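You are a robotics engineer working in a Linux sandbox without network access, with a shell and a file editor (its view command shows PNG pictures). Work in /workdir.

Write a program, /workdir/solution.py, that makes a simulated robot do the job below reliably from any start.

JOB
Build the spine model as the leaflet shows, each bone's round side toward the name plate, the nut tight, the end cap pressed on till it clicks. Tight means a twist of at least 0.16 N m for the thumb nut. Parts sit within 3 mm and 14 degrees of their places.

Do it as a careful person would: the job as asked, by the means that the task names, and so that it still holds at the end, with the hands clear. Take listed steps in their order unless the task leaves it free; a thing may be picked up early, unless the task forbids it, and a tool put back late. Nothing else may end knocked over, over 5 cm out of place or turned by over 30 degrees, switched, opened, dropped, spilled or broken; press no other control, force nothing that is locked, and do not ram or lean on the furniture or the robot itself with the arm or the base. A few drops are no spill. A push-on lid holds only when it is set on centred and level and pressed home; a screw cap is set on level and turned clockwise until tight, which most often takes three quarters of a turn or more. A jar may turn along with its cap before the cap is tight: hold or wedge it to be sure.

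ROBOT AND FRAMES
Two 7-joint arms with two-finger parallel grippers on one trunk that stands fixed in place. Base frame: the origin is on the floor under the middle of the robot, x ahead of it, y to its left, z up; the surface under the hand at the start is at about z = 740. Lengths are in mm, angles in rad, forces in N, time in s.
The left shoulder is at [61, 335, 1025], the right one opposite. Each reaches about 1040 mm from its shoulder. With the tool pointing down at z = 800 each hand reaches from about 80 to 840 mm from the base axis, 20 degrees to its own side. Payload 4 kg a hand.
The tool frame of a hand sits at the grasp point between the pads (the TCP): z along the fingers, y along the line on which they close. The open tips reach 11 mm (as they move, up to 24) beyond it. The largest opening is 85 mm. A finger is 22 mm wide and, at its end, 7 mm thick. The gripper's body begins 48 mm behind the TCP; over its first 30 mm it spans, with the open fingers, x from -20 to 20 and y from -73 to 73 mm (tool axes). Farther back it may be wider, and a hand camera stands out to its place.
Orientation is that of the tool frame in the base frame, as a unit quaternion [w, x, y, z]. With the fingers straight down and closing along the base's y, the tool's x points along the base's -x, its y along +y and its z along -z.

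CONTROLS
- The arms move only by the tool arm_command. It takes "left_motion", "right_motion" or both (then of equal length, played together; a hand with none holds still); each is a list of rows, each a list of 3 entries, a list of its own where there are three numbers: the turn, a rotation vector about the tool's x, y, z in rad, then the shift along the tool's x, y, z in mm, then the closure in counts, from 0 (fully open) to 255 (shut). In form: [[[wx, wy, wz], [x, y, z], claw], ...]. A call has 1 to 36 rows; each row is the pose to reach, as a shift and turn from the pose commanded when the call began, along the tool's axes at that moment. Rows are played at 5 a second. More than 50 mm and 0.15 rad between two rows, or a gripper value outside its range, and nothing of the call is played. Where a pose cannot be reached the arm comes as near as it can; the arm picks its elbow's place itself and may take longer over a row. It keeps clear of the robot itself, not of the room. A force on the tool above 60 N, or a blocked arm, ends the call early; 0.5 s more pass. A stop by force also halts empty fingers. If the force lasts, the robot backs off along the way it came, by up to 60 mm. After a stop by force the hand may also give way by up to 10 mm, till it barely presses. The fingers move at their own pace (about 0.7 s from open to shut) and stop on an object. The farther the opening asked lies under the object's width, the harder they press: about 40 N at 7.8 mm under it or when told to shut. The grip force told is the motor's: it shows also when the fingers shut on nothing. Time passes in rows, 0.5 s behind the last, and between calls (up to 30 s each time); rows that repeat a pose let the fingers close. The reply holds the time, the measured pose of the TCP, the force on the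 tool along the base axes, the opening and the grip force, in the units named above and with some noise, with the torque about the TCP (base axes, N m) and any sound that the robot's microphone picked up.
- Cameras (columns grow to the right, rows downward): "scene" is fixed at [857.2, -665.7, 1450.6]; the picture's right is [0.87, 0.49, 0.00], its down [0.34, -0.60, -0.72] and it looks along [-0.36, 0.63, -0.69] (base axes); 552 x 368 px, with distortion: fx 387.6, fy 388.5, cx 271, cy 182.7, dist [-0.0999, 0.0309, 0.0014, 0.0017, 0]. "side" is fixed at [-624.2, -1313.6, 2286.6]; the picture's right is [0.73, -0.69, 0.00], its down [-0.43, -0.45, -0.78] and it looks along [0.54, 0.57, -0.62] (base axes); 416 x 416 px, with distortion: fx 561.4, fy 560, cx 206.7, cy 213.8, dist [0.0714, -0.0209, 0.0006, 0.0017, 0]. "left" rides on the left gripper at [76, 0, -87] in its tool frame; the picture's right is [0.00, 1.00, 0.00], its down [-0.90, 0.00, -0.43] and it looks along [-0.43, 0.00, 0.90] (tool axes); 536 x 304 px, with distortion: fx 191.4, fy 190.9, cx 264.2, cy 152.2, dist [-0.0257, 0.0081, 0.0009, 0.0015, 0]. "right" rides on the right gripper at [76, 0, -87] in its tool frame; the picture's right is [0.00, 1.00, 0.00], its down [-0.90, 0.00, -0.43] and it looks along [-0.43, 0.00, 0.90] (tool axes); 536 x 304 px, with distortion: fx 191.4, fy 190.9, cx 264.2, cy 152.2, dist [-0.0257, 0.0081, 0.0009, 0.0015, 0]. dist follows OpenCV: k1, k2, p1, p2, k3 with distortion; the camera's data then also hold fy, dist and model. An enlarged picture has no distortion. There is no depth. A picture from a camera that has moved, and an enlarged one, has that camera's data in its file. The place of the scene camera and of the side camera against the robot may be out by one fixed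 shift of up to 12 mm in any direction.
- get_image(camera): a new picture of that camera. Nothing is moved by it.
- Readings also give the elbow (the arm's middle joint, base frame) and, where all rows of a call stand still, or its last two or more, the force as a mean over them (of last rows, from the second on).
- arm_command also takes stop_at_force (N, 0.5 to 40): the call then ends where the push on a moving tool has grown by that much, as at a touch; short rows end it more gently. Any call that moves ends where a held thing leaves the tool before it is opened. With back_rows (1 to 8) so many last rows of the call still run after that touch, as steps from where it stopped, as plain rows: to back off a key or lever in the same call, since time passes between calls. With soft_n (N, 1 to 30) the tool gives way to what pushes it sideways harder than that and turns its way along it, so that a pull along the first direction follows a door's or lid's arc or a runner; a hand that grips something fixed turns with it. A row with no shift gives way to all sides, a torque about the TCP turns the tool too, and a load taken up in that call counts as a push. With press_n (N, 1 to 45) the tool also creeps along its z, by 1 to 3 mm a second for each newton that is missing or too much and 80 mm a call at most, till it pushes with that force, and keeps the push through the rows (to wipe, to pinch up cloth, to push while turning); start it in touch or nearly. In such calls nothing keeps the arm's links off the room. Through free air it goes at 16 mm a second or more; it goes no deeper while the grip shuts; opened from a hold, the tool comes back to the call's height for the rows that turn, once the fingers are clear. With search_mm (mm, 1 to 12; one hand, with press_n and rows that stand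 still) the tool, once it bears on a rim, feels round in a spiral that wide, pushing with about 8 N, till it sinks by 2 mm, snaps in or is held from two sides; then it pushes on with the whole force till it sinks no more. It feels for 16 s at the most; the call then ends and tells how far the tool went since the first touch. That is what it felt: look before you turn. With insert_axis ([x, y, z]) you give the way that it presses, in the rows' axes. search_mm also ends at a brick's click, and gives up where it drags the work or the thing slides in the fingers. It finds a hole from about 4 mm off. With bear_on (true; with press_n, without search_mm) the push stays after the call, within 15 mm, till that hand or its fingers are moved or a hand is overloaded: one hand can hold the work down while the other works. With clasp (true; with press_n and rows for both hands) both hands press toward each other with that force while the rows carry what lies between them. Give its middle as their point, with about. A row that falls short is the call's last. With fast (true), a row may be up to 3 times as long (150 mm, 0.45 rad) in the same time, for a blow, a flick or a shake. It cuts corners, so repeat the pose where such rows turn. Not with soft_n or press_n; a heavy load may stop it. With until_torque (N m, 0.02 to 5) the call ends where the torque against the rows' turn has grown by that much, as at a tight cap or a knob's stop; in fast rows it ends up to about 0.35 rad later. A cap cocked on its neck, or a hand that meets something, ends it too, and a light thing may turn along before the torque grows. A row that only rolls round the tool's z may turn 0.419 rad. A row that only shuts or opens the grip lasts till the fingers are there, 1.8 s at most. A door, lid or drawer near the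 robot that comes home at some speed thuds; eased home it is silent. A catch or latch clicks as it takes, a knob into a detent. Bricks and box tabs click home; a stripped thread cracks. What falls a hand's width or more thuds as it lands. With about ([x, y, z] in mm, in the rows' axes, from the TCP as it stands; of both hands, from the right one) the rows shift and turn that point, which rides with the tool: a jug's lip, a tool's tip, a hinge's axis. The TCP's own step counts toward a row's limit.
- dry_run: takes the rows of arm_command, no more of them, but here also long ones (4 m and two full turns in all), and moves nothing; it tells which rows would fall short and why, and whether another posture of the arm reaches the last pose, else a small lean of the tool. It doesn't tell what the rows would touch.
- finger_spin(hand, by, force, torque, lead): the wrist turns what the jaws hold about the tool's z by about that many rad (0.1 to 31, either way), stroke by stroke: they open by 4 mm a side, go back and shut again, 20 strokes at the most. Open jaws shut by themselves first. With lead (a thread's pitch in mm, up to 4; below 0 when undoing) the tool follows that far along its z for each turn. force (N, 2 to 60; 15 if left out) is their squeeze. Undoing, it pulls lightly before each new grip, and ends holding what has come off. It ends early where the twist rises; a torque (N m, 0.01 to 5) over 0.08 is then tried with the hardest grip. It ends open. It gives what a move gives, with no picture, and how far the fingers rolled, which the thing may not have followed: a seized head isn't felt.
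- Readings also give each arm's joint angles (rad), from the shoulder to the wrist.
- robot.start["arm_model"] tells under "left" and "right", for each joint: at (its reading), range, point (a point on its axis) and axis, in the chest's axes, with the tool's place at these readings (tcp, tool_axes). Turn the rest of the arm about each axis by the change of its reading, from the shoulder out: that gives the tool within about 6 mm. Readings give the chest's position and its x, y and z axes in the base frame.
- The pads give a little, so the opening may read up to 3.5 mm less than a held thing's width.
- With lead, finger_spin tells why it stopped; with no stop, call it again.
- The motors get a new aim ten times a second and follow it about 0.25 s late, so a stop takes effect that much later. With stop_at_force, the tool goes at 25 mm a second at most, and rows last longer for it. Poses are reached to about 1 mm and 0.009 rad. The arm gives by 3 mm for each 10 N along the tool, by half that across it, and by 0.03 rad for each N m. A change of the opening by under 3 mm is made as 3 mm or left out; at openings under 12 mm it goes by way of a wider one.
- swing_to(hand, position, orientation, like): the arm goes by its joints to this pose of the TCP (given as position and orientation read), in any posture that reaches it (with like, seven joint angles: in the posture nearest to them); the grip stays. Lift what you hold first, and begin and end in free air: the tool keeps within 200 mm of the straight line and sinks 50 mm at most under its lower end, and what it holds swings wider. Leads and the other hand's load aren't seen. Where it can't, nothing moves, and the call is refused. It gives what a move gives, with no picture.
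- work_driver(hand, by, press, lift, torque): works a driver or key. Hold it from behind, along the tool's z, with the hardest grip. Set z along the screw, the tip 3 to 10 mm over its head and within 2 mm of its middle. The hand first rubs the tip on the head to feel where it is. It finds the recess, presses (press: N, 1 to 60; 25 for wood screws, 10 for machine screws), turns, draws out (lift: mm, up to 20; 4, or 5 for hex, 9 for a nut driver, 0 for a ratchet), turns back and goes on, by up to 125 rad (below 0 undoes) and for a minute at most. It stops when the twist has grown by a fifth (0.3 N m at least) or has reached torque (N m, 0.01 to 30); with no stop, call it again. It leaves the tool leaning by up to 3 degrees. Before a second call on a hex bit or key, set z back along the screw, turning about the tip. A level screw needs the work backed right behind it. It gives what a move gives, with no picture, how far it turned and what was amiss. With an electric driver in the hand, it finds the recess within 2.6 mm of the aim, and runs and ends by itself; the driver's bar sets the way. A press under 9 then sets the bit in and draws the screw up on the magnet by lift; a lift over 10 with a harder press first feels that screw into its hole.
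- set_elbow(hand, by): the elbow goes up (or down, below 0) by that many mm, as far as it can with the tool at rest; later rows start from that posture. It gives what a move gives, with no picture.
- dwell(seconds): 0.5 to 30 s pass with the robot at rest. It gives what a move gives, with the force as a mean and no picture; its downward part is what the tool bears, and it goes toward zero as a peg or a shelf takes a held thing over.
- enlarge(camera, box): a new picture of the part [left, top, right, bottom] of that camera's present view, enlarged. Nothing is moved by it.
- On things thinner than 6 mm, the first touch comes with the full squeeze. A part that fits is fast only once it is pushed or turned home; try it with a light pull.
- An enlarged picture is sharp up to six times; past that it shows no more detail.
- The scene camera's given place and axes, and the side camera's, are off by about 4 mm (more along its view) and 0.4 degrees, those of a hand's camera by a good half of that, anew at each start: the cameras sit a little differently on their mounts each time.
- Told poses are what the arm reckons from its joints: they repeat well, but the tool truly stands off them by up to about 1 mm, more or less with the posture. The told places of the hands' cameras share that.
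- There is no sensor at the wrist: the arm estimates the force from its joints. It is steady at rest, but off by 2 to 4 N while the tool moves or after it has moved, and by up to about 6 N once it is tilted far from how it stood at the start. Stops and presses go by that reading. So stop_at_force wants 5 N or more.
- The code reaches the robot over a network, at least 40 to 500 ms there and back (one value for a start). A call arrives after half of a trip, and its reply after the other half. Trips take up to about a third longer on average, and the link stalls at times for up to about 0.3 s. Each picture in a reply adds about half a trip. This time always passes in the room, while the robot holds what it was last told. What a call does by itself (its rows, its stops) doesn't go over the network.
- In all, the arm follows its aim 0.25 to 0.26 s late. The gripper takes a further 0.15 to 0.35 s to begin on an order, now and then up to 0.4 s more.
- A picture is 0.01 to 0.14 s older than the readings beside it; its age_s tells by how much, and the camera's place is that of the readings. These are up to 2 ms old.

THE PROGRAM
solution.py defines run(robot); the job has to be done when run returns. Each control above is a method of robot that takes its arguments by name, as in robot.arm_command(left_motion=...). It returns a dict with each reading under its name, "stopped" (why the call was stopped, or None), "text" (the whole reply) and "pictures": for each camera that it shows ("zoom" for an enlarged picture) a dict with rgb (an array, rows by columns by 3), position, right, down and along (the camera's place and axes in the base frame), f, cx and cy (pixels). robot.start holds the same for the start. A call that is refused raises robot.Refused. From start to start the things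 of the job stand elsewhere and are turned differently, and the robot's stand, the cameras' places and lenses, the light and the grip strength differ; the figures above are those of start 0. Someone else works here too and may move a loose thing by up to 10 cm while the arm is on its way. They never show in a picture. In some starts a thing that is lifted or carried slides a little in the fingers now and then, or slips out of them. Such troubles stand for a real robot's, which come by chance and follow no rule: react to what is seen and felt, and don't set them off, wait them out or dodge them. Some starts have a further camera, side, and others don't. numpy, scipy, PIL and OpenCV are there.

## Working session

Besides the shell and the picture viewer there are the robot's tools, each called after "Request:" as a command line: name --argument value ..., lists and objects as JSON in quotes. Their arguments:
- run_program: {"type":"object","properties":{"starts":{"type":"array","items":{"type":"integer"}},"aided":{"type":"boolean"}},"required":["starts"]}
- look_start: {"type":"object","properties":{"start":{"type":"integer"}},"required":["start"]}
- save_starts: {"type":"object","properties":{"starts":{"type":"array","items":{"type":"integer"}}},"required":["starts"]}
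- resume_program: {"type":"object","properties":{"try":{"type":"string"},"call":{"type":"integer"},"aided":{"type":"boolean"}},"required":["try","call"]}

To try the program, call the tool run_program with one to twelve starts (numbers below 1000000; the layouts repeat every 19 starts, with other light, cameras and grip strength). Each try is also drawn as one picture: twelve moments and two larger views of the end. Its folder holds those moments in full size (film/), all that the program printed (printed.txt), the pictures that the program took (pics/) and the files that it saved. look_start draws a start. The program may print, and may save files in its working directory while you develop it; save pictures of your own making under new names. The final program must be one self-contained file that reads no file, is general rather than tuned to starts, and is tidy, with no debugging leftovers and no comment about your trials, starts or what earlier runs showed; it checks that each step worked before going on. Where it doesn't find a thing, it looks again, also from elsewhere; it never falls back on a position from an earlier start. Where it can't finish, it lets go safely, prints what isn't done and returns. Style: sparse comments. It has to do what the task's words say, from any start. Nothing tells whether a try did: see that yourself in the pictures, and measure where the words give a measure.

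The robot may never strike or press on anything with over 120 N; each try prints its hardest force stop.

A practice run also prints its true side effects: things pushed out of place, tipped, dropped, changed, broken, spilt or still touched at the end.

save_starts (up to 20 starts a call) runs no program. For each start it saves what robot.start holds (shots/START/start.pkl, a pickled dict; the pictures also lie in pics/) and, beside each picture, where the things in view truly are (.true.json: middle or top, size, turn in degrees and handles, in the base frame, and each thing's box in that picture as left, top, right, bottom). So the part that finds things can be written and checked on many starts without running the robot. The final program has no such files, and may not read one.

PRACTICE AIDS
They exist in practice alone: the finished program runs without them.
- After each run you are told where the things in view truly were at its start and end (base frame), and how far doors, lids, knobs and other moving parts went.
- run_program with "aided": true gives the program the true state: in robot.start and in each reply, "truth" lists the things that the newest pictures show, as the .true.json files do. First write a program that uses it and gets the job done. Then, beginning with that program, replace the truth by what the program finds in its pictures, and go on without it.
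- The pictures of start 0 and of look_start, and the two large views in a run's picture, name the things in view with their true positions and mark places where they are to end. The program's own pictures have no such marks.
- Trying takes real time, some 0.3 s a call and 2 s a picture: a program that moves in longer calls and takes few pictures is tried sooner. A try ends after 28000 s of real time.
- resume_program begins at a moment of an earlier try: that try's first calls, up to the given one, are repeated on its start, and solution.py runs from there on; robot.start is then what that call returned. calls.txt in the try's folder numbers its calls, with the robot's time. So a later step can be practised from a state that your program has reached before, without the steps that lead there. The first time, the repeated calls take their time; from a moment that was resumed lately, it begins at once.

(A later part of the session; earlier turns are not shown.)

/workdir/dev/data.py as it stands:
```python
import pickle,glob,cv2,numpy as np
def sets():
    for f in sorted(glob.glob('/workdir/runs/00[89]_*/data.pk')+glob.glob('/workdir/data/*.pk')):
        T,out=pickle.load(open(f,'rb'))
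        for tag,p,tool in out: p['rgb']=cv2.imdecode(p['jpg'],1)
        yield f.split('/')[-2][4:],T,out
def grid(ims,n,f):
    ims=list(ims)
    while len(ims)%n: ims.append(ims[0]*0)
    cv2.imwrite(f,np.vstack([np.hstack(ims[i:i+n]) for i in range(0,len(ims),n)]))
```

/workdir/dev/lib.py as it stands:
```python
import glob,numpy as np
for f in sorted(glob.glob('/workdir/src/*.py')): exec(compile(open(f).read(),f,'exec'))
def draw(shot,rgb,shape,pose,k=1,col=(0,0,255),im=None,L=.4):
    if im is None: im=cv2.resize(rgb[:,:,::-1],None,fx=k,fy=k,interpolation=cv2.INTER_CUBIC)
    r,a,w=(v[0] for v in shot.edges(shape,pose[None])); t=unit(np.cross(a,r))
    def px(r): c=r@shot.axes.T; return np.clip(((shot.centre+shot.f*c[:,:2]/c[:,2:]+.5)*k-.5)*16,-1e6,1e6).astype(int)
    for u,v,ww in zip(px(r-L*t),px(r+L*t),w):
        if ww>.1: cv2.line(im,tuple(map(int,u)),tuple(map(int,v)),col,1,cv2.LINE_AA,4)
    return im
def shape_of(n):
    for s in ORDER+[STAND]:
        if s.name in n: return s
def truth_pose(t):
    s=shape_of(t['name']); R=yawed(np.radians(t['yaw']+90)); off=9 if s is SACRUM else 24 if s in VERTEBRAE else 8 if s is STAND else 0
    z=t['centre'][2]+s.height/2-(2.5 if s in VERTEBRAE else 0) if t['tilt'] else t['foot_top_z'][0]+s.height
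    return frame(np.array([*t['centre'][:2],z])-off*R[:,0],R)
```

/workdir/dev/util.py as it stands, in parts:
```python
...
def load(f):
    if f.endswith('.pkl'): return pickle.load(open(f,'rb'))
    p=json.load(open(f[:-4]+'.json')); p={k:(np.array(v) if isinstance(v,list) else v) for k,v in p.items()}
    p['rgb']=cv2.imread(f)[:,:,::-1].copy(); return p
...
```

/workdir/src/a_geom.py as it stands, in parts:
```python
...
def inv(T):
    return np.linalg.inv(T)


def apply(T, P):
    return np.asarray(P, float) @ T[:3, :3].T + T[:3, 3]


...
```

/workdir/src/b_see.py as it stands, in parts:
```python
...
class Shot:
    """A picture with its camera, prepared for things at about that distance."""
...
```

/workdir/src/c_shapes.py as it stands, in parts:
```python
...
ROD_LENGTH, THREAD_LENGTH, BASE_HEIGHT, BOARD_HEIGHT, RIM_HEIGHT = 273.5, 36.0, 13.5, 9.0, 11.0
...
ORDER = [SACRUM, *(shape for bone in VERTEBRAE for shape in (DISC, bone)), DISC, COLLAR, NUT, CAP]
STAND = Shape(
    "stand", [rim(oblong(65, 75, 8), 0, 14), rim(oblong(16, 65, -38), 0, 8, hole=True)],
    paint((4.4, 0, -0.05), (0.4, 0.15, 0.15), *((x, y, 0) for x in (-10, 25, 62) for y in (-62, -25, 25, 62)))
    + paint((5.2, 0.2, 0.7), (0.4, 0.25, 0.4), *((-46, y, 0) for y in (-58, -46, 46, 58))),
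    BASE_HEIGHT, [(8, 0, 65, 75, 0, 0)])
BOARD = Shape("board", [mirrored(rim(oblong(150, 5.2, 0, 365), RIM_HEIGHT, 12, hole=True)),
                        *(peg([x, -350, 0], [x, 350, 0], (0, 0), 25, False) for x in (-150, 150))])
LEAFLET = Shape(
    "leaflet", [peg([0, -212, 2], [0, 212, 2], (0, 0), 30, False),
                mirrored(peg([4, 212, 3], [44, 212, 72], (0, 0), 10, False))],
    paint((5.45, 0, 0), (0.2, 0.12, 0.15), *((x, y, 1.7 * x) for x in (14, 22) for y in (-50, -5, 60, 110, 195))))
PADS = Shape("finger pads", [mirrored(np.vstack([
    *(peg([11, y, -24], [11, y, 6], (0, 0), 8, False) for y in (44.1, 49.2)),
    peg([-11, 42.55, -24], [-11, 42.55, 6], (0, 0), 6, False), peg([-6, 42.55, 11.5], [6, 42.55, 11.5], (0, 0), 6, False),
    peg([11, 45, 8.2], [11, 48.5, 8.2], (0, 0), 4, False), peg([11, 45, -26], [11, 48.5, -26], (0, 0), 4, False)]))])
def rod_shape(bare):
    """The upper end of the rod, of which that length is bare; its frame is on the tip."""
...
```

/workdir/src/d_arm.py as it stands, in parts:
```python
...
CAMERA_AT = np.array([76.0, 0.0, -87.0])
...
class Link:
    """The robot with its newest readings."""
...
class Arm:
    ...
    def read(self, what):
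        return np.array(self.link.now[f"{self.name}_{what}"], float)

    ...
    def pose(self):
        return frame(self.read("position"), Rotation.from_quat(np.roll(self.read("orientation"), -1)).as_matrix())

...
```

```bash
cd /workdir && mkdir -p bak && cp -r src bak/v1 && grep -v "no hand can" runs/019_start0/printed.txt | cut -c1-330 | sed 's/-0\.0/0/g; s/0\.0\b/0/g'
```

```text
[4|4]   calibrate finger 0.81/0.93 d [-0.6, -0.5, -0.6] [0, 0, 0] # 0
[16|19]   calibrate finger 0.83/0.91 d [-0.7, -1.5, 1.9] [0, 0, 0] # 11
[23|31]   find_stan board 0.36/0.41 d [-2.9, 1.1, 0] [0, 0, 0] # 1
[23|31]   find_stan board 0.13/0.11 d [1.3, 0.6, 0] [0, 0, 0] # 2
[23|31]   find_stan leafle 0.61/0.94 d [3.6, 357.5, 0] [0, 0, 0] # 1
[23|31] SURVEY stand [553.9, 15.4, 762.5] 0.1 [('red', 711.0, 190), ('gre', 573.0, 159.0), ('blu', 435.0, 171.0), ('yel', 753.0, -264.0), ('dis', 523.0, -223.0), ('dis', 554.0, -294.0), ('dis', 454.0, -281.0), ('dis', 393.0, -205.0), ('dis', 443.0, 22.0), ('dis', 348.0, -103.0), ('sac', 690, -114.0), ('thu', 732.0, 40), ('
[49|37]   <genexpr> sacrum 0.67/0.66 d [0, 0.1, -0.7] [0, 0, 1.0] # 22
[49|37]   measure sacrum 0.67/0.65 d [-0.1, -0.1, 0] [0, 0, 0] # 22
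[49|37] PICK sacrum right pitch 45 w 29.6 at [689.8, -113.5, 778.8] lean 0 
[58|42]   pick sacrum 0.67/0.66 d [0.3, 0.2, -0.2] [0, 0, 1.0] # 24
[61|44]   held 30 38.7
[67|50]   find_rod rod 0.41/0.61 d [-1.2, 0.6, -0.3] [0, 0, 0] # 25
[67|51]   in_hand sacrum 0.59/0.64 d [-0.2, 0.6, -0.2] [0, 0, 0] # 27
[67|51]   in_hand sacrum 0.59/0.67 d [-0.1, 0.8, -0.6] [1.0, 0, 0] # 27
[79|55]   touch [-0.1, 0.7, 119.1] [2.0, 2.2, -0.4]
[87|58]   lowered True [1.5, 0.7, 0.1] F [1.7, 4.2, 5.7] w 29.6 rod [552.7, 16.0]
[92|63]   mount sacrum 0.39/0.53 d [0, 0, 0.1] [0, 0, 3.0] # 28
[102|70]   <genexpr> disc 0.94/0.75 d [-0.2, 1.0, -0.7] [1.0, 0, 0] # 29
[102|70]   measure disc 0.94/0.69 d [0.1, -0.1, 0] [0, 0, 0] # 29
[102|70] PICK disc right pitch 52 w 47.0 at [393.1, -203.8, 744.5] lean 0 
[110|75]   pick disc 0.93/0.87 d [-0.4, 0.2, 0] [0, 0, 0] # 31
[113|77]   held 46.7 31.0
[127|86]   find_rod rod 0.49/0.71 d [-0.4, -0.8, -0.4] [0, 0, 0] # 32
[127|87]   in_hand disc 0.70/0.82 d [1.1, -1.8, 0] [0, 0, 0] # 34
[127|87]   in_hand disc 0.71/0.86 d [1.0, -1.8, -0.3] [0, -1.0, -1.0] # 34
[142|92]   touch [0.2, -0.2, 5.0] [-1.6, 0, 0.8]
[142|92]   lowered True [0.2, -0.2, 1.0] F [-1.6, 0, 0.8] w 46.7 rod [552.4, 15.2]
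[146|96]   mount disc 0.59/0.75 d [0.2, 0.3, 0.4] [0, 0, 0] # 35
[164|105]   <genexpr> red-ti 0.48/0.71 d [-0.8, 0, -0.5] [-1.0, -1.0, 0] # 36
[164|105]   measure red-ti 0.49/0.68 d [0.2, -0.4, 0] [0, 0, 0] # 36
[164|105] PICK red-tipped vertebra left pitch 15 w 50.8 at [710.3, 189.6, 761.3] lean 0 ASIDE
[174|110]   pick red-ti 0.33/0.64 d [-0.2, 0, 0] [0, 0, 0] # 38
[177|112]   held 50.9 35.5
[205|128]   <genexpr> red-ti 0.59/0.74 d [1.7, -0.7, -0.4] [0, 0, 0] # 39
[205|128]   measure red-ti 0.60/0.73 d [-0.1, -0.1, 0] [0, 0, 0] # 39
[205|128] PICK red-tipped vertebra right pitch 52 w 50.8 at [691.8, 226.3, 761.3] lean 0 
[213|133]   pick red-ti 0.64/0.73 d [-0.2, 0.2, -0.3] [0, 0, 0] # 41
[216|135]   held 50.9 35.1
Trouble: swing_to was refused: it found no way there; nothing moved.
[228|144]   find_rod rod 0.47/0.71 d [-0.2, 0.2, -0.3] [0, 0, 0] # 42
[228|145]   in_hand red-ti 0.48/0.69 d [1.7, -2.4, -0.4] [0, 0, 0] # 44
[228|145]   in_hand red-ti 0.48/0.71 d [2.0, -2.4, -1.0] [0, 0, 0] # 44
[243|150]   touch [0.3, -0.5, 5.3] [0.1, 1.1, 3.0]
[243|150]   lowered True [0.3, -0.5, 1.3] F [0.1, 1.1, 3.0] w 50.9 rod [552.2, 15.4]
[247|154]   mount red-ti 0.34/0.56 d [0.3, 0.2, 0.7] [0, 0, 0] # 45
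[257|162]   <genexpr> disc 0.92/0.89 d [-1.9, -0.5, 0.1] [-2.0, -1.0, 0] # 46
[257|162]   measure disc 0.92/0.87 d [0, 0.1, 0] [0, 0, 0] # 46
[257|162] PICK disc right pitch 52 w 34.0 at [551.7, -294.1, 753.5] lean 0 
[265|167]   pick disc 0.79/0.78 d [-0.3, -0.3, 0] [0, 0, 0] # 48
[268|169]   held 33.4 30.4
[283|178]   find_rod rod 0.49/0.69 d [0.8, 0.7, 0] [0, 0, 0] # 49
[283|179]   in_hand disc 0.65/0.81 d [0.7, -1.2, -0.1] [0, 0, 0] # 51
[283|179]   in_hand disc 0.66/0.86 d [0.6, -1.2, -0.4] [1.0, -1.0, 0] # 51
[297|184]   touch [-0.1, 0, 5.6] [2.3, 0.9, 1.5]
[297|184]   lowered True [-0.1, 0, 1.6] F [2.3, 0.9, 1.5] w 33.4 rod [553.0, 16.1]
[300|188]   mount disc 0.43/0.73 d [0.4, 0.3, 0.5] [0, 0, 0] # 52
[314|197]   <genexpr> yellow 0.70/0.74 d [-1.2, -1.0, -0.7] [1.0, 0, 0] # 53
[314|197]   measure yellow 0.69/0.72 d [-0.2, 0, 0] [0, 0, 0] # 53
[314|197] PICK yellow-tipped vertebra right pitch 52 w 48.6 at [752.2, -264.7, 761.3] lean 0 
[322|202]   pick yellow 0.64/0.71 d [0.4, -0.4, 0.1] [0, 0, 0] # 55
[325|204]   held 48.6 31.5
[336|212]   find_rod rod 0.43/0.72 d [-0.7, -0.5, -0.4] [0, 0, 0] # 56
[336|213]   in_hand yellow 0.50/0.71 d [0.8, -1.1, 0] [0, 0, 1.0] # 58
[336|213]   in_hand yellow 0.50/0.71 d [0.8, -1.2, -0.2] [0, 0, 1.0] # 58
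[350|218]   touch [0, 0.2, 5.2] [-1.9, -1.4, 3.6]
[350|218]   lowered True [0, 0.2, 1.2] F [-1.9, -1.4, 3.6] w 48.6 rod [552.3, 15.6]
[353|222]   mount yellow 0.30/0.57 d [0.6, -0.5, 0.9] [0, 0, 0] # 59
[362|229]   <genexpr> disc 0.92/0.88 d [-1.8, 0.5, 0.1] [0, 1.0, 3.0] # 60
[362|229]   measure disc 0.93/0.88 d [0, 0, 0] [0, 0, 0] # 60
[362|229] PICK disc right pitch 52 w 47.0 at [345.7, -102.1, 744.5] lean 0 
[370|234]   pick disc 0.79/0.85 d [0, -0.3, 0] [0, 0, 0] # 62
[373|236]   held 46.7 30.8
[381|242]   find_rod rod 0.49/0.71 d [0.1, -0.2, -0.2] [0, 0, 0] # 63
[381|243]   in_hand disc 0.70/0.86 d [-0.4, -1.7, 0] [0, 0, 0] # 65
[381|243]   in_hand disc 0.70/0.88 d [-0.4, -1.7, 0] [-1.0, 0, -1.0] # 65
[395|248]   touch [-0.3, 0, 5.9] [-0.2, -0.2, 3.6]
[395|248]   lowered True [-0.3, 0, 1.9] F [-0.2, -0.2, 3.6] w 46.7 rod [552.4, 15.4]
[399|252]   mount disc 0.70/0.75 d [0.3, 0.1, 0.5] [0, 0, 0] # 66
[419|262]   <genexpr> green- 0.68/0.81 d [-0.3, -0.3, 0.1] [-1.0, 1.0, 0] # 67
[419|262]   measure green- 0.68/0.80 d [0, 0.1, 0] [0, 0, 0] # 67
[419|262] PICK green-tipped vertebra left pitch 52 w 46.4 at [572.4, 158.7, 761.3] lean 0 
[428|267]   pick green- 0.64/0.75 d [0, 0.1, -0.2] [0, 0, 0] # 69
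[432|269]   held 46.7 39.2
Trouble: swing_to was refused: it found no way there; nothing moved.
Trouble: swing_to was refused: it found no way there; nothing moved.
Trouble: swing_to was refused: it found no way there; nothing moved.
[455|280]   touch [0.3, -0.1, 2.8] [-0.6, 0.2, 1.7]
[463|288]   <genexpr> green- 0.75/0.81 d [0.2, 0.4, -0.4] [0, 0, 0] # 70
[463|288]   measure green- 0.75/0.79 d [-0.1, 0, 0] [0, 0, 0] # 70
[463|288] PICK green-tipped vertebra left pitch 52 w 46.4 at [570.1, 197.7, 761.3] lean 0 
[472|293]   pick green- 0.57/0.76 d [0.1, -0.2, 0] [0, 0, 0] # 72
[475|295]   held 46.7 39.0
[482|301]   find_rod rod 0.49/0.69 d [-0.9, 1.9, -0.5] [0, 0, 0] # 73
[482|302]   in_hand green- 0.51/0.72 d [0, 0, -0.3] [0, 0, 0] # 75
[482|302]   in_hand green- 0.53/0.77 d [0.2, 0.1, -1.1] [0, 0, 0] # 75
[494|307]   touch [0.4, 0, 6.0] [-2.2, 0, 1.3]
[494|307]   lowered True [0.4, 0, 2.0] F [-2.2, 0, 1.3] w 46.7 rod [551.5, 17.3]
[498|311]   mount green- 0.32/0.53 d [0.5, -0.1, 1.5] [0, 0, 0] # 76
[518|322]   <genexpr> disc 0.95/0.84 d [-0.4, 0.4, -1.3] [2.0, 0, 0] # 77
[518|322]   measure disc 0.95/0.75 d [0, 0.2, 0] [0, 0, 0] # 77
[518|322] PICK disc right pitch 30 w 34.0 at [522.2, -222.6, 752.1] lean 0 
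[526|327]   pick disc 0.60/0.77 d [0, 0.1, 0.1] [0, 0, 0] # 79
[530|329]   held 33.8 31.0
[535|334]   find_rod rod 0.48/0.62 d [1.3, -1.2, 0] [0, 0, 0] # 80
[535|335]   in_hand disc 0.75/0.87 d [1.1, 0.7, 0] [0, 0, 0] # 82
[535|335]   in_hand disc 0.75/0.87 d [1.1, 0.7, 0] [0, 0, -1.0] # 82
[547|340]   touch [0.7, 0.7, 5.3] [2.3, -0.2, 3.0]
[547|340]   lowered True [0.7, 0.7, 1.3] F [2.3, -0.2, 3.0] w 33.8 rod [552.8, 16.1]
[551|344]   mount disc 0.33/0.75 d [0.4, 0.1, 0.2] [0, 0, 0] # 83
[565|354]   <genexpr> blue-t 0.70/0.78 d [1.5, -1.4, 0.1] [0, 0, 0] # 84
[565|354]   measure blue-t 0.70/0.76 d [0, 0.1, 0] [0, 0, 0] # 84
[565|354] PICK blue-tipped vertebra right pitch 30 w 43.6 at [436.9, 169.8, 752.3] lean 0 
[574|359]   pick blue-t 0.57/0.79 d [-0.1, -0.1, -0.3] [0, 0, 0] # 86
[577|361]   held 44.1 31.8
[583|366]   find_rod rod 0.51/0.68 d [-0.6, -0.5, 0.1] [0, 0, 0] # 87
[583|367]   in_hand blue-t 0.56/0.74 d [1.6, -1.0, -0.4] [0, 0, 2.0] # 89
[583|367]   in_hand blue-t 0.57/0.77 d [1.6, -1.0, -0.6] [0, 1.0, 2.0] # 89
[596|372]   touch [0.2, 0.8, 5.8] [1.0, 0.1, 3.8]
[596|372]   lowered True [0.2, 0.8, 1.8] F [1.0, 0.1, 3.8] w 44.1 rod [552.1, 15.6]
[599|376]   mount blue-t 0.43/0.68 d [0, 0, 0.7] [0, 0, 0] # 90
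[608|383]   <genexpr> disc 0.90/0.85 d [-1.0, -1.0, 3.3] [2.0, 0, 2.0] # 91
[608|383]   measure disc 0.85/0.55 d [-0.4, -0.1, 0] [0, 0, -1.0] # 91
[608|383] PICK disc left pitch 30 w 47.0 at [442.5, 21.4, 748.1] lean 12 
[633|393]   pick disc 0.94/0.84 d [-0.6, 2.3, 0] [0, 0, 0] # 93
[636|395]   held 46.7 31.1
Trouble: swing_to was refused: it found no way there; nothing moved.
Trouble: swing_to was refused: it found no way there; nothing moved.
Trouble: swing_to was refused: it found no way there; nothing moved.
[650|404]   touch [-0.1, -0.2, 3.5] [1.0, 1.6, -0.1]
[658|412]   <genexpr> disc 0.92/0.90 d [-0.7, 0.6, -0.5] [0, 0, 0] # 94
[658|412]   measure disc 0.91/0.85 d [0, -0.1, 0] [0, 0, 0] # 94
[658|412] PICK disc left pitch 30 w 47.0 at [389.3, 17.7, 744.5] lean 0 
[666|417]   pick disc 0.72/0.84 d [0, -0.1, -0.1] [0, 0, 0] # 96
[669|419]   held 46.7 31.3
Trouble: swing_to was refused: it found no way there; nothing moved.
Trouble: swing_to was refused: it found no way there; nothing moved.
Trouble: swing_to was refused: it found no way there; nothing moved.
[683|427]   touch [0.3, 0.2, 3.4] [1.3, 0.9, -0.5]
[691|435]   <genexpr> disc 0.95/0.88 d [-0.1, 0.3, -0.7] [0, 1.0, 1.0] # 97
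[691|435]   measure disc 0.94/0.83 d [0, -0.1, 0] [0, 0, 0] # 97
[691|435] PICK disc left pitch 30 w 47.0 at [389.2, 17.8, 744.5] lean 0 
[700|440]   pick disc 0.83/0.88 d [-0.1, 0, -0.1] [0, 0, 0] # 99
[703|442]   held 46.7 31.1
Trouble: swing_to was refused: it found no way there; nothing moved.
Trouble: swing_to was refused: it found no way there; nothing moved.
Trouble: swing_to was refused: it found no way there; nothing moved.
[717|451]   touch [-0.5, -0.1, 3.3] [-0.2, 1.3, 1.1]
[725|459]   <genexpr> disc 0.91/0.72 d [-0.9, 0.2, -0.9] [-1.0, 0, 0] # 100
[725|459]   measure disc 0.91/0.68 d [0, 0, 0] [0, 0, 0] # 100
[725|459] PICK disc left pitch 30 w 47.0 at [388.2, 18.0, 744.5] lean 0 
[733|464]   pick disc 0.72/0.85 d [0, 0, -0.1] [0, 0, 1.0] # 102
[736|466]   held 46.7 31.2
Trouble: swing_to was refused: it found no way there; nothing moved.
Trouble: swing_to was refused: it found no way there; nothing moved.
Trouble: swing_to was refused: it found no way there; nothing moved.
[747|474]   touch [-0.2, -0.5, 3.1] [1.2, 1.4, 0.8]
[755|482]   <genexpr> disc 0.92/0.90 d [-0.8, -0.7, -0.1] [0, 0, 0] # 103
[755|482]   measure disc 0.92/0.91 d [0, 0, 0] [0, 0, 0] # 103
[755|482] PICK disc left pitch 30 w 47.0 at [387.4, 17.3, 744.5] lean 0 
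[763|487]   pick disc 0.73/0.89 d [0.1, -0.1, -0.1] [0, 0, 0] # 105
[766|489]   held 46.7 31.1
[781|498]   find_rod rod 0.42/0.70 d [-0.5, 1.6, -0.3] [0, 0, 0] # 106
[781|499]   in_hand disc 0.70/0.88 d [0.1, 0.1, 0] [0, 0, 0] # 108
[781|499]   in_hand disc 0.70/0.88 d [0.1, 0.1, 0] [0, 0, 0] # 108
[791|504]   touch [0, 0.1, 6.5] [0, 1.3, 1.4]
[791|504]   lowered True [0, 0.1, 2.5] F [0, 1.3, 1.4] w 46.7 rod [551.6, 17.2]
[794|508]   mount disc 0.57/0.67 d [0.3, -0.2, 0.5] [0, 0, 0] # 109
[805|516]   <genexpr> purple 0.75/0.78 d [-0.2, -0.1, -1.2] [-1.0, -2.0, 0] # 110
[805|516]   measure purple 0.75/0.70 d [0.2, -0.1, 0] [0, 0, 0] # 110
[805|516] PICK purple-tipped vertebra left pitch 15 w 40.4 at [635.4, 351.4, 760.3] lean 1 
[814|521]   pick purple 0.64/0.76 d [0, -0.3, 0.3] [0, 0, 0] # 112
[817|523]   held 40.7 39.0
[822|528]   find_rod rod 0.51/0.71 d [0.1, 0, -0.2] [0, 0, 0] # 113
[822|529]   in_hand purple 0.63/0.73 d [0.3, 0.6, 0.2] [0, 0, 0] # 115
[822|529]   in_hand purple 0.63/0.73 d [0.4, 0.7, 0.5] [-1.0, 0, 0] # 115
[832|534]   touch [0, 0.2, 5.6] [-0.9, 1.1, 1.9]
[832|534]   lowered True [0, 0.2, 1.6] F [-0.9, 1.1, 1.9] w 40.7 rod [551.7, 17.2]
[835|538]   mount purple 0.49/0.70 d [0, -0.3, 0.8] [0, 0, 0] # 116
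Not on the rod: disc, steel collar, thumb nut, end cap
The thumb nut is not tight.
The end cap has not clicked.
[849|541] cpu 49
```

View /workdir/runs/019_start0/film.png

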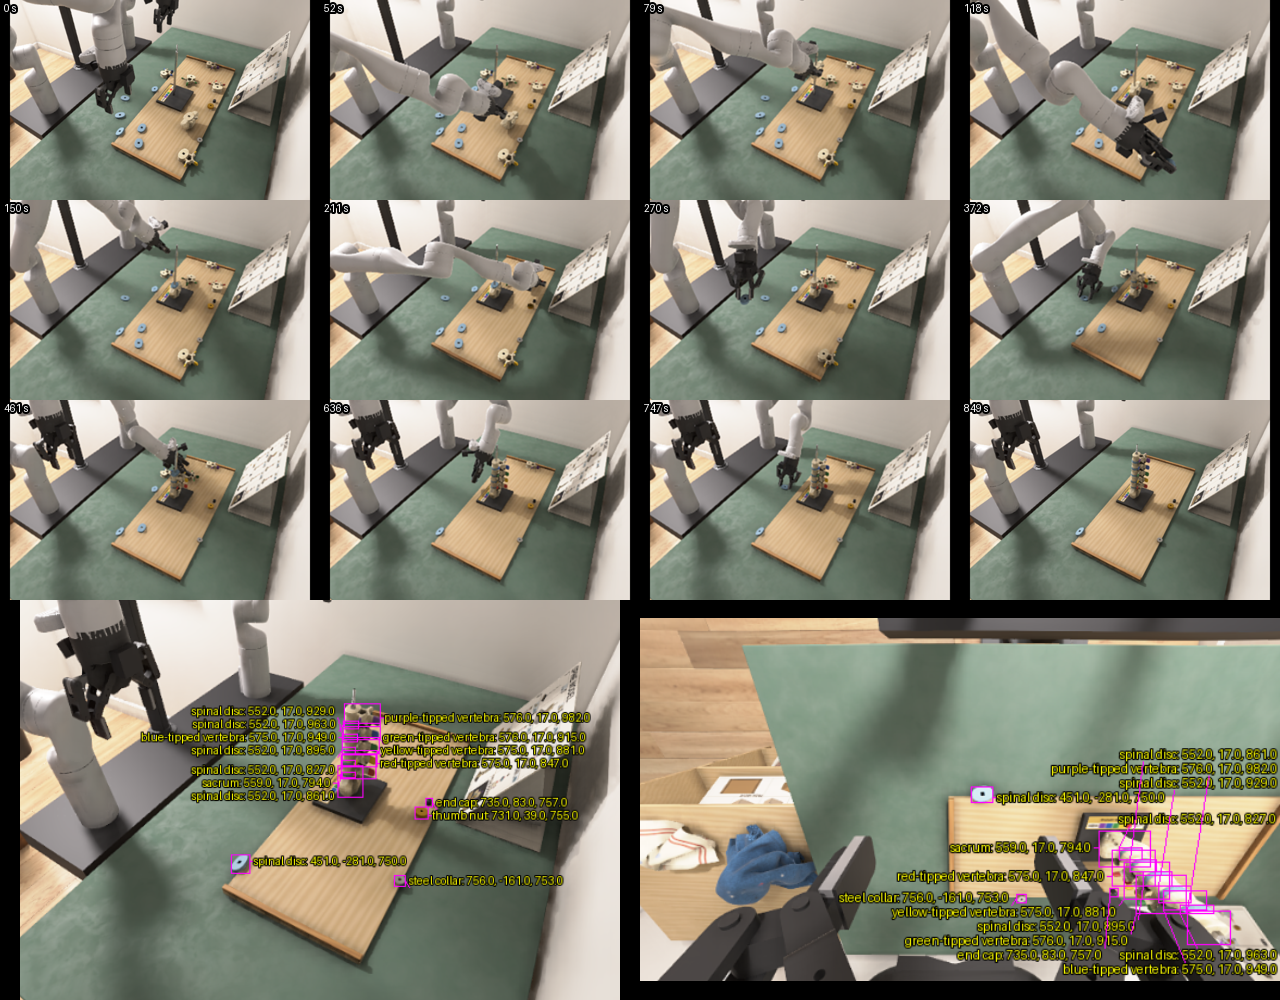

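```bash
cd /workdir && cat > dev/replay.py <<'E'
from lib import *
import pickle,json,os
from data import grid
class Run:
    def __init__(s,pre):
        s.dir=sorted(glob.glob(f'/workdir/runs/{pre}*'))[-1]; s.log=pickle.load(open(s.dir+'/log.pk','rb'))
        s.files=sorted(glob.glob(s.dir+'/pics/*_zoom.png'),key=lambda f:int(os.path.basename(f).split('_')[0]))
    def rgb(s,i): return cv2.imread(s.files[i])[:,:,::-1].copy()
    def shot(s,i):
        d=s.log['shots'][i]; sh=Shot(dict(d['pic'],rgb=s.rgb(i)),d['tool'],d['err'],d['dist']); sh.rgb=s.rgb(i); sh.id=i; return sh
    def shape(s,f):
        return rod_shape(ROD_LENGTH-sum(x.height for x in ORDER[:f['stack']])) if f['shape']=='rod' else {x.name:x for x in ORDER+[STAND,BOARD,LEAFLET,PADS]}[f['shape']]
    def pics(s,f,pose=None):
        return [cv2.resize(draw(sh,sh.rgb,s.shape(f),f['pose'] if pose is None else pose),(536,304)) for sh in map(s.shot,f['shots'][:2])]
E
dev/py - <<'E'
from replay import *
r=Run('019'); print(len(r.files),len(r.log['shots']),r.log['shots'][0]['pic'].keys(), os.path.basename(r.files[0]),r.log['shots'][0]['n'])
for i in (0,1,2,6,11,12,13,17,22,23,24,25,26,27):
    d=r.log['shots'][i]; print(i,apply(inv(d['tool']),d['pic']['position']).round(2),d['pic'].get('age_s'))
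import pickle
for n in range(0,19,3):
    st=pickle.load(open(f'shots/{n}/start.pkl','rb'))
    class R: start=st
    a=Arm(Link(R),'right'); p=st['pictures']['right']
    print(n,apply(inv(a.pose),p['position']).round(2),(np.array(p['along'])@a.pose[:3,:3]).round(3),p['rgb'].shape,round(p['f']))
E
```

```text
117 117 dict_keys(['position', 'right', 'down', 'along', 'f', 'cx', 'cy', 'age_s']) 004_zoom.png 4
0 [ 75.87  -0.28 -86.65] 0.031
1 [ 76.07  -0.38 -86.65] 0.041
2 [ 76.17  -0.48 -86.75] 0.041
6 [ 76.1    0.37 -86.7 ] 0.039
11 [ 75.8   -1.16 -87.  ] 0.05
12 [ 75.99  -1.26 -87.11] 0.049
13 [ 76.09  -1.26 -87.11] 0.029
17 [ 76.    -0.85 -87.2 ] 0.024
22 [ 75.39  -0.   -87.74] 0.038
23 [ 75.18   0.36 -87.41] 0.05
24 [ 75.13   0.1  -87.8 ] 0.045
25 [ 7.517e+01 -7.000e-02 -8.803e+01] 0.042
26 [ 75.24  -0.25 -87.82] 0.046
27 [ 75.31  -0.55 -87.89] 0.026
0 [ 76.03  -0.9  -87.05] [-0.431  0.001  0.902] (304, 536, 3) 191
3 [ 75.72   0.95 -87.35] [-0.43   0.001  0.903] (304, 536, 3) 191
6 [ 7.667e+01  5.000e-02 -8.715e+01] [-0.431  0.     0.902] (304, 536, 3) 191
9 [ 76.03   0.77 -87.15] [-0.43  -0.001  0.903] (304, 536, 3) 191
12 [ 75.3    0.58 -87.1 ] [-0.432  0.002  0.902] (304, 536, 3) 191
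15 [ 76.35  -0.45 -87.11] [-0.429 -0.001  0.903] (304, 536, 3) 191
18 [ 75.23   0.7  -87.15] [-0.429 -0.001  0.903] (304, 536, 3) 191
```

```bash
cd /workdir && dev/py - <<'E'
from replay import *
np.set_printoptions(suppress=True,linewidth=200)
r=Run('019')
import json
print(open(r.files[0].replace('.png','.json')).read()[:900])
for f in r.log['fits']:
    if f['who'] in('calibrate','pick','in_hand') and f['spread'][0]!=3:
        i=f['shots'][0]; d=r.log['shots'][i]; T=d['tool']; ax=np.array([d['pic'][k] for k in('right','down','along')])@T[:3,:3]
        s0=np.reshape(f['seeds'],(-1,4,4))[0]
        print(f['who'][:4],i,f['shape'][:4],'cam',(apply(inv(T),d['pic']['position'])-CAMERA_AT).round(2),'world',(np.array(d['pic']['position'])-apply(T,CAMERA_AT)).round(2),'err',d['err'].round(1),'fit in tool',((f['pose']-s0)[:3,3]@T[:3,:3]).round(1), 'right z', ax[0].round(3))
E
```

```text
{"position": [539.5, 189.9, 1191.4], "right": [0.0006, 1.0, 0.002], "down": [0.9024, -0.0014, 0.4309], "along": [0.4309, 0.0015, -0.9024], "f": 365.6, "cx": 269.1, "cy": 29.0, "age_s": 0.031}
cali 0 fing cam [-0.13 -0.28  0.35] world [ 0.13 -0.28 -0.35] err [0. 0. 0.] fit in tool [ 0.6 -0.5  0.6] right z [0.001 1.    0.   ]
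cali 11 fing cam [-0.2  -1.16 -0.  ] world [ 0.2  -1.16  0.  ] err [0. 0. 0.] fit in tool [ 0.7 -1.5 -1.9] right z [ 0.001  1.    -0.   ]
pick 24 sacr cam [-0.87  0.1  -0.8 ] world [-0.19 -1.17 -0.05] err [-0.7  1.5  1.9] fit in tool [0.  0.2 0.3] right z [ 0.001  1.    -0.   ]
in_h 27 sacr cam [-0.69 -0.55 -0.89] world [-0.55 -1.12  0.14] err [-0.7  1.5  1.9] fit in tool [ 0.3 -0.2  0.6] right z [0. 1. 0.]
pick 31 disc cam [-0.43 -0.76 -0.41] world [-0.13 -0.95 -0.08] err [-0.7  1.5  1.9] fit in tool [ 0.3 -0.1  0.3] right z [ 0.001  1.    -0.003]
in_h 34 disc cam [-0.32  0.76 -0.3 ] world [-0.43 -0.76 -0.07] err [-0.7  1.5  1.9] fit in tool [0.6 1.8 0.8] right z [ 0.001  1.    -0.   ]
pick 38 red- cam [-0.88  0.34  0.02] world [-0.64  0.65 -0.24] err [-0.6  0.5 -0.6] fit in tool [-0.   0.2 -0. ] right z [0.002 1.    0.002]
pick 41 red- cam [-0.77 -0.14 -1.07] world [-0.14 -1.32  0.05] err [-0.7  1.5  1.9] fit in tool [-0.1 -0.2  0.3] right z [0.002 1.    0.   ]
in_h 44 red- cam [-0.17  1.27 -0.17] world [-0.23 -1.28 -0.03] err [-0.7  1.5  1.9] fit in tool [0.8 2.4 1.6] right z [ 0.  1. -0.]
pick 48 disc cam [0.16 0.5  0.35] world [-0.26 -0.57 -0.09] err [-0.7  1.5  1.9] fit in tool [0.1 0.4 0.1] right z [-0.001  1.     0.001]
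in_h 51 disc cam [-0.48 -0.6  -0.98] world [-0.6  -1.06  0.22] err [-0.7  1.5  1.9] fit in tool [-0.8  0.7 -0.9] right z [ 0.002  1.    -0.001]
pick 55 yell cam [-0.03  0.64  0.14] world [-0.   -0.65 -0.11] err [-0.7  1.5  1.9] fit in tool [0.4 0.3 0.3] right z [-0.     1.    -0.001]
in_h 58 yell cam [-0.43  0.12 -0.59] world [-0.73 -0.12  0.03] err [-0.7  1.5  1.9] fit in tool [0.5 1.1 0.6] right z [0.001 1.    0.001]
pick 62 disc cam [0.17 0.06 0.66] world [ 0.02 -0.63 -0.27] err [-0.7  1.5  1.9] fit in tool [0.1 0.  0.2] right z [-0.002  1.    -0.   ]
in_h 65 disc cam [-0.22  0.78 -0.5 ] world [-0.53 -0.78  0.13] err [-0.7  1.5  1.9] fit in tool [-0.3  1.7 -0.3] right z [0.001 1.    0.001]
pick 69 gree cam [-0.43  0.47 -0.08] world [-0.47  0.33 -0.29] err [-0.6  0.5 -0.6] fit in tool [-0.2 -0.   0.1] right z [-0.001  1.     0.002]
pick 72 gree cam [-0.59 -0.52 -0.17] world [-0.69  0.19 -0.36] err [-0.6  0.5 -0.6] fit in tool [-0.   0.3 -0. ] right z [ 0.     1.    -0.001]
in_h 75 gree cam [-0.88 -0.12 -0.36] world [-0.83  0.12 -0.47] err [-0.6  0.5 -0.6] fit in tool [-0.3 -0.   0.2] right z [0. 1. 0.]
pick 79 disc cam [-0.87 -0.47 -0.7 ] world [-0.27 -1.17  0.18] err [-0.7  1.5  1.9] fit in tool [ 0.2  0.  -0. ] right z [ 0.001  1.    -0.   ]
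in_h 82 disc cam [-1.11  0.03 -0.13] world [ 0.04 -1.02 -0.44] err [-0.7  1.5  1.9] fit in tool [0.6 1.1 0.4] right z [0.003 1.    0.002]
pick 86 blue cam [-0.86  0.12 -0.66] world [-0.4  -1.01  0.14] err [-0.7  1.5  1.9] fit in tool [-0.2 -0.   0.2] right z [ 0.001  1.    -0.002]
in_h 89 blue cam [-0.24 -0.21  0.09] world [-0.16  0.21 -0.19] err [-0.7  1.5  1.9] fit in tool [1.2 1.  1.1] right z [ 0.002  1.    -0.001]
pick 93 disc cam [-0.02  0.36  0.37] world [-0.26  0.22 -0.39] err [-0.6  0.5 -0.6] fit in tool [-0.6  2.3 -0.4] right z [-0.001  1.    -0.001]
pick 96 disc cam [-0.62  0.57  0.04] world [-0.57  0.52 -0.34] err [-0.6  0.5 -0.6] fit in tool [0.  0.  0.1] right z [-0.002  1.     0.002]
pick 99 disc cam [-0.1   0.49  0.32] world [-0.46  0.18 -0.33] err [-0.6  0.5 -0.6] fit in tool [-0.   0.1  0.1] right z [0.002 1.    0.002]
pick 102 disc cam [-0.46  0.68 -0.03] world [-0.68  0.42 -0.2 ] err [-0.6  0.5 -0.6] fit in tool [-0.1 -0.   0. ] right z [-0.001  1.     0.002]
pick 105 disc cam [-0.38  0.61 -0.01] world [-0.61  0.33 -0.18] err [-0.6  0.5 -0.6] fit in tool [ 0.1 -0.1  0.1] right z [0. 1. 0.]
in_h 108 disc cam [-0.62 -0.61 -0.93] world [-1.    0.61  0.49] err [-0.6  0.5 -0.6] fit in tool [ 0.  -0.1  0.1] right z [ 0.001  1.    -0.003]
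pick 112 purp cam [-0.97  0.16 -0.11] world [-0.96 -0.16 -0.15] err [-0.6  0.5 -0.6] fit in tool [ 0.   0.3 -0.3] right z [-0.     1.     0.001]
in_h 115 purp cam [-0.56 -0.93  0.11] world [-0.52  0.93 -0.25] err [-0.6  0.5 -0.6] fit in tool [ 0.3 -0.6 -0.1] right z [ 0.001  1.    -0.002]
```

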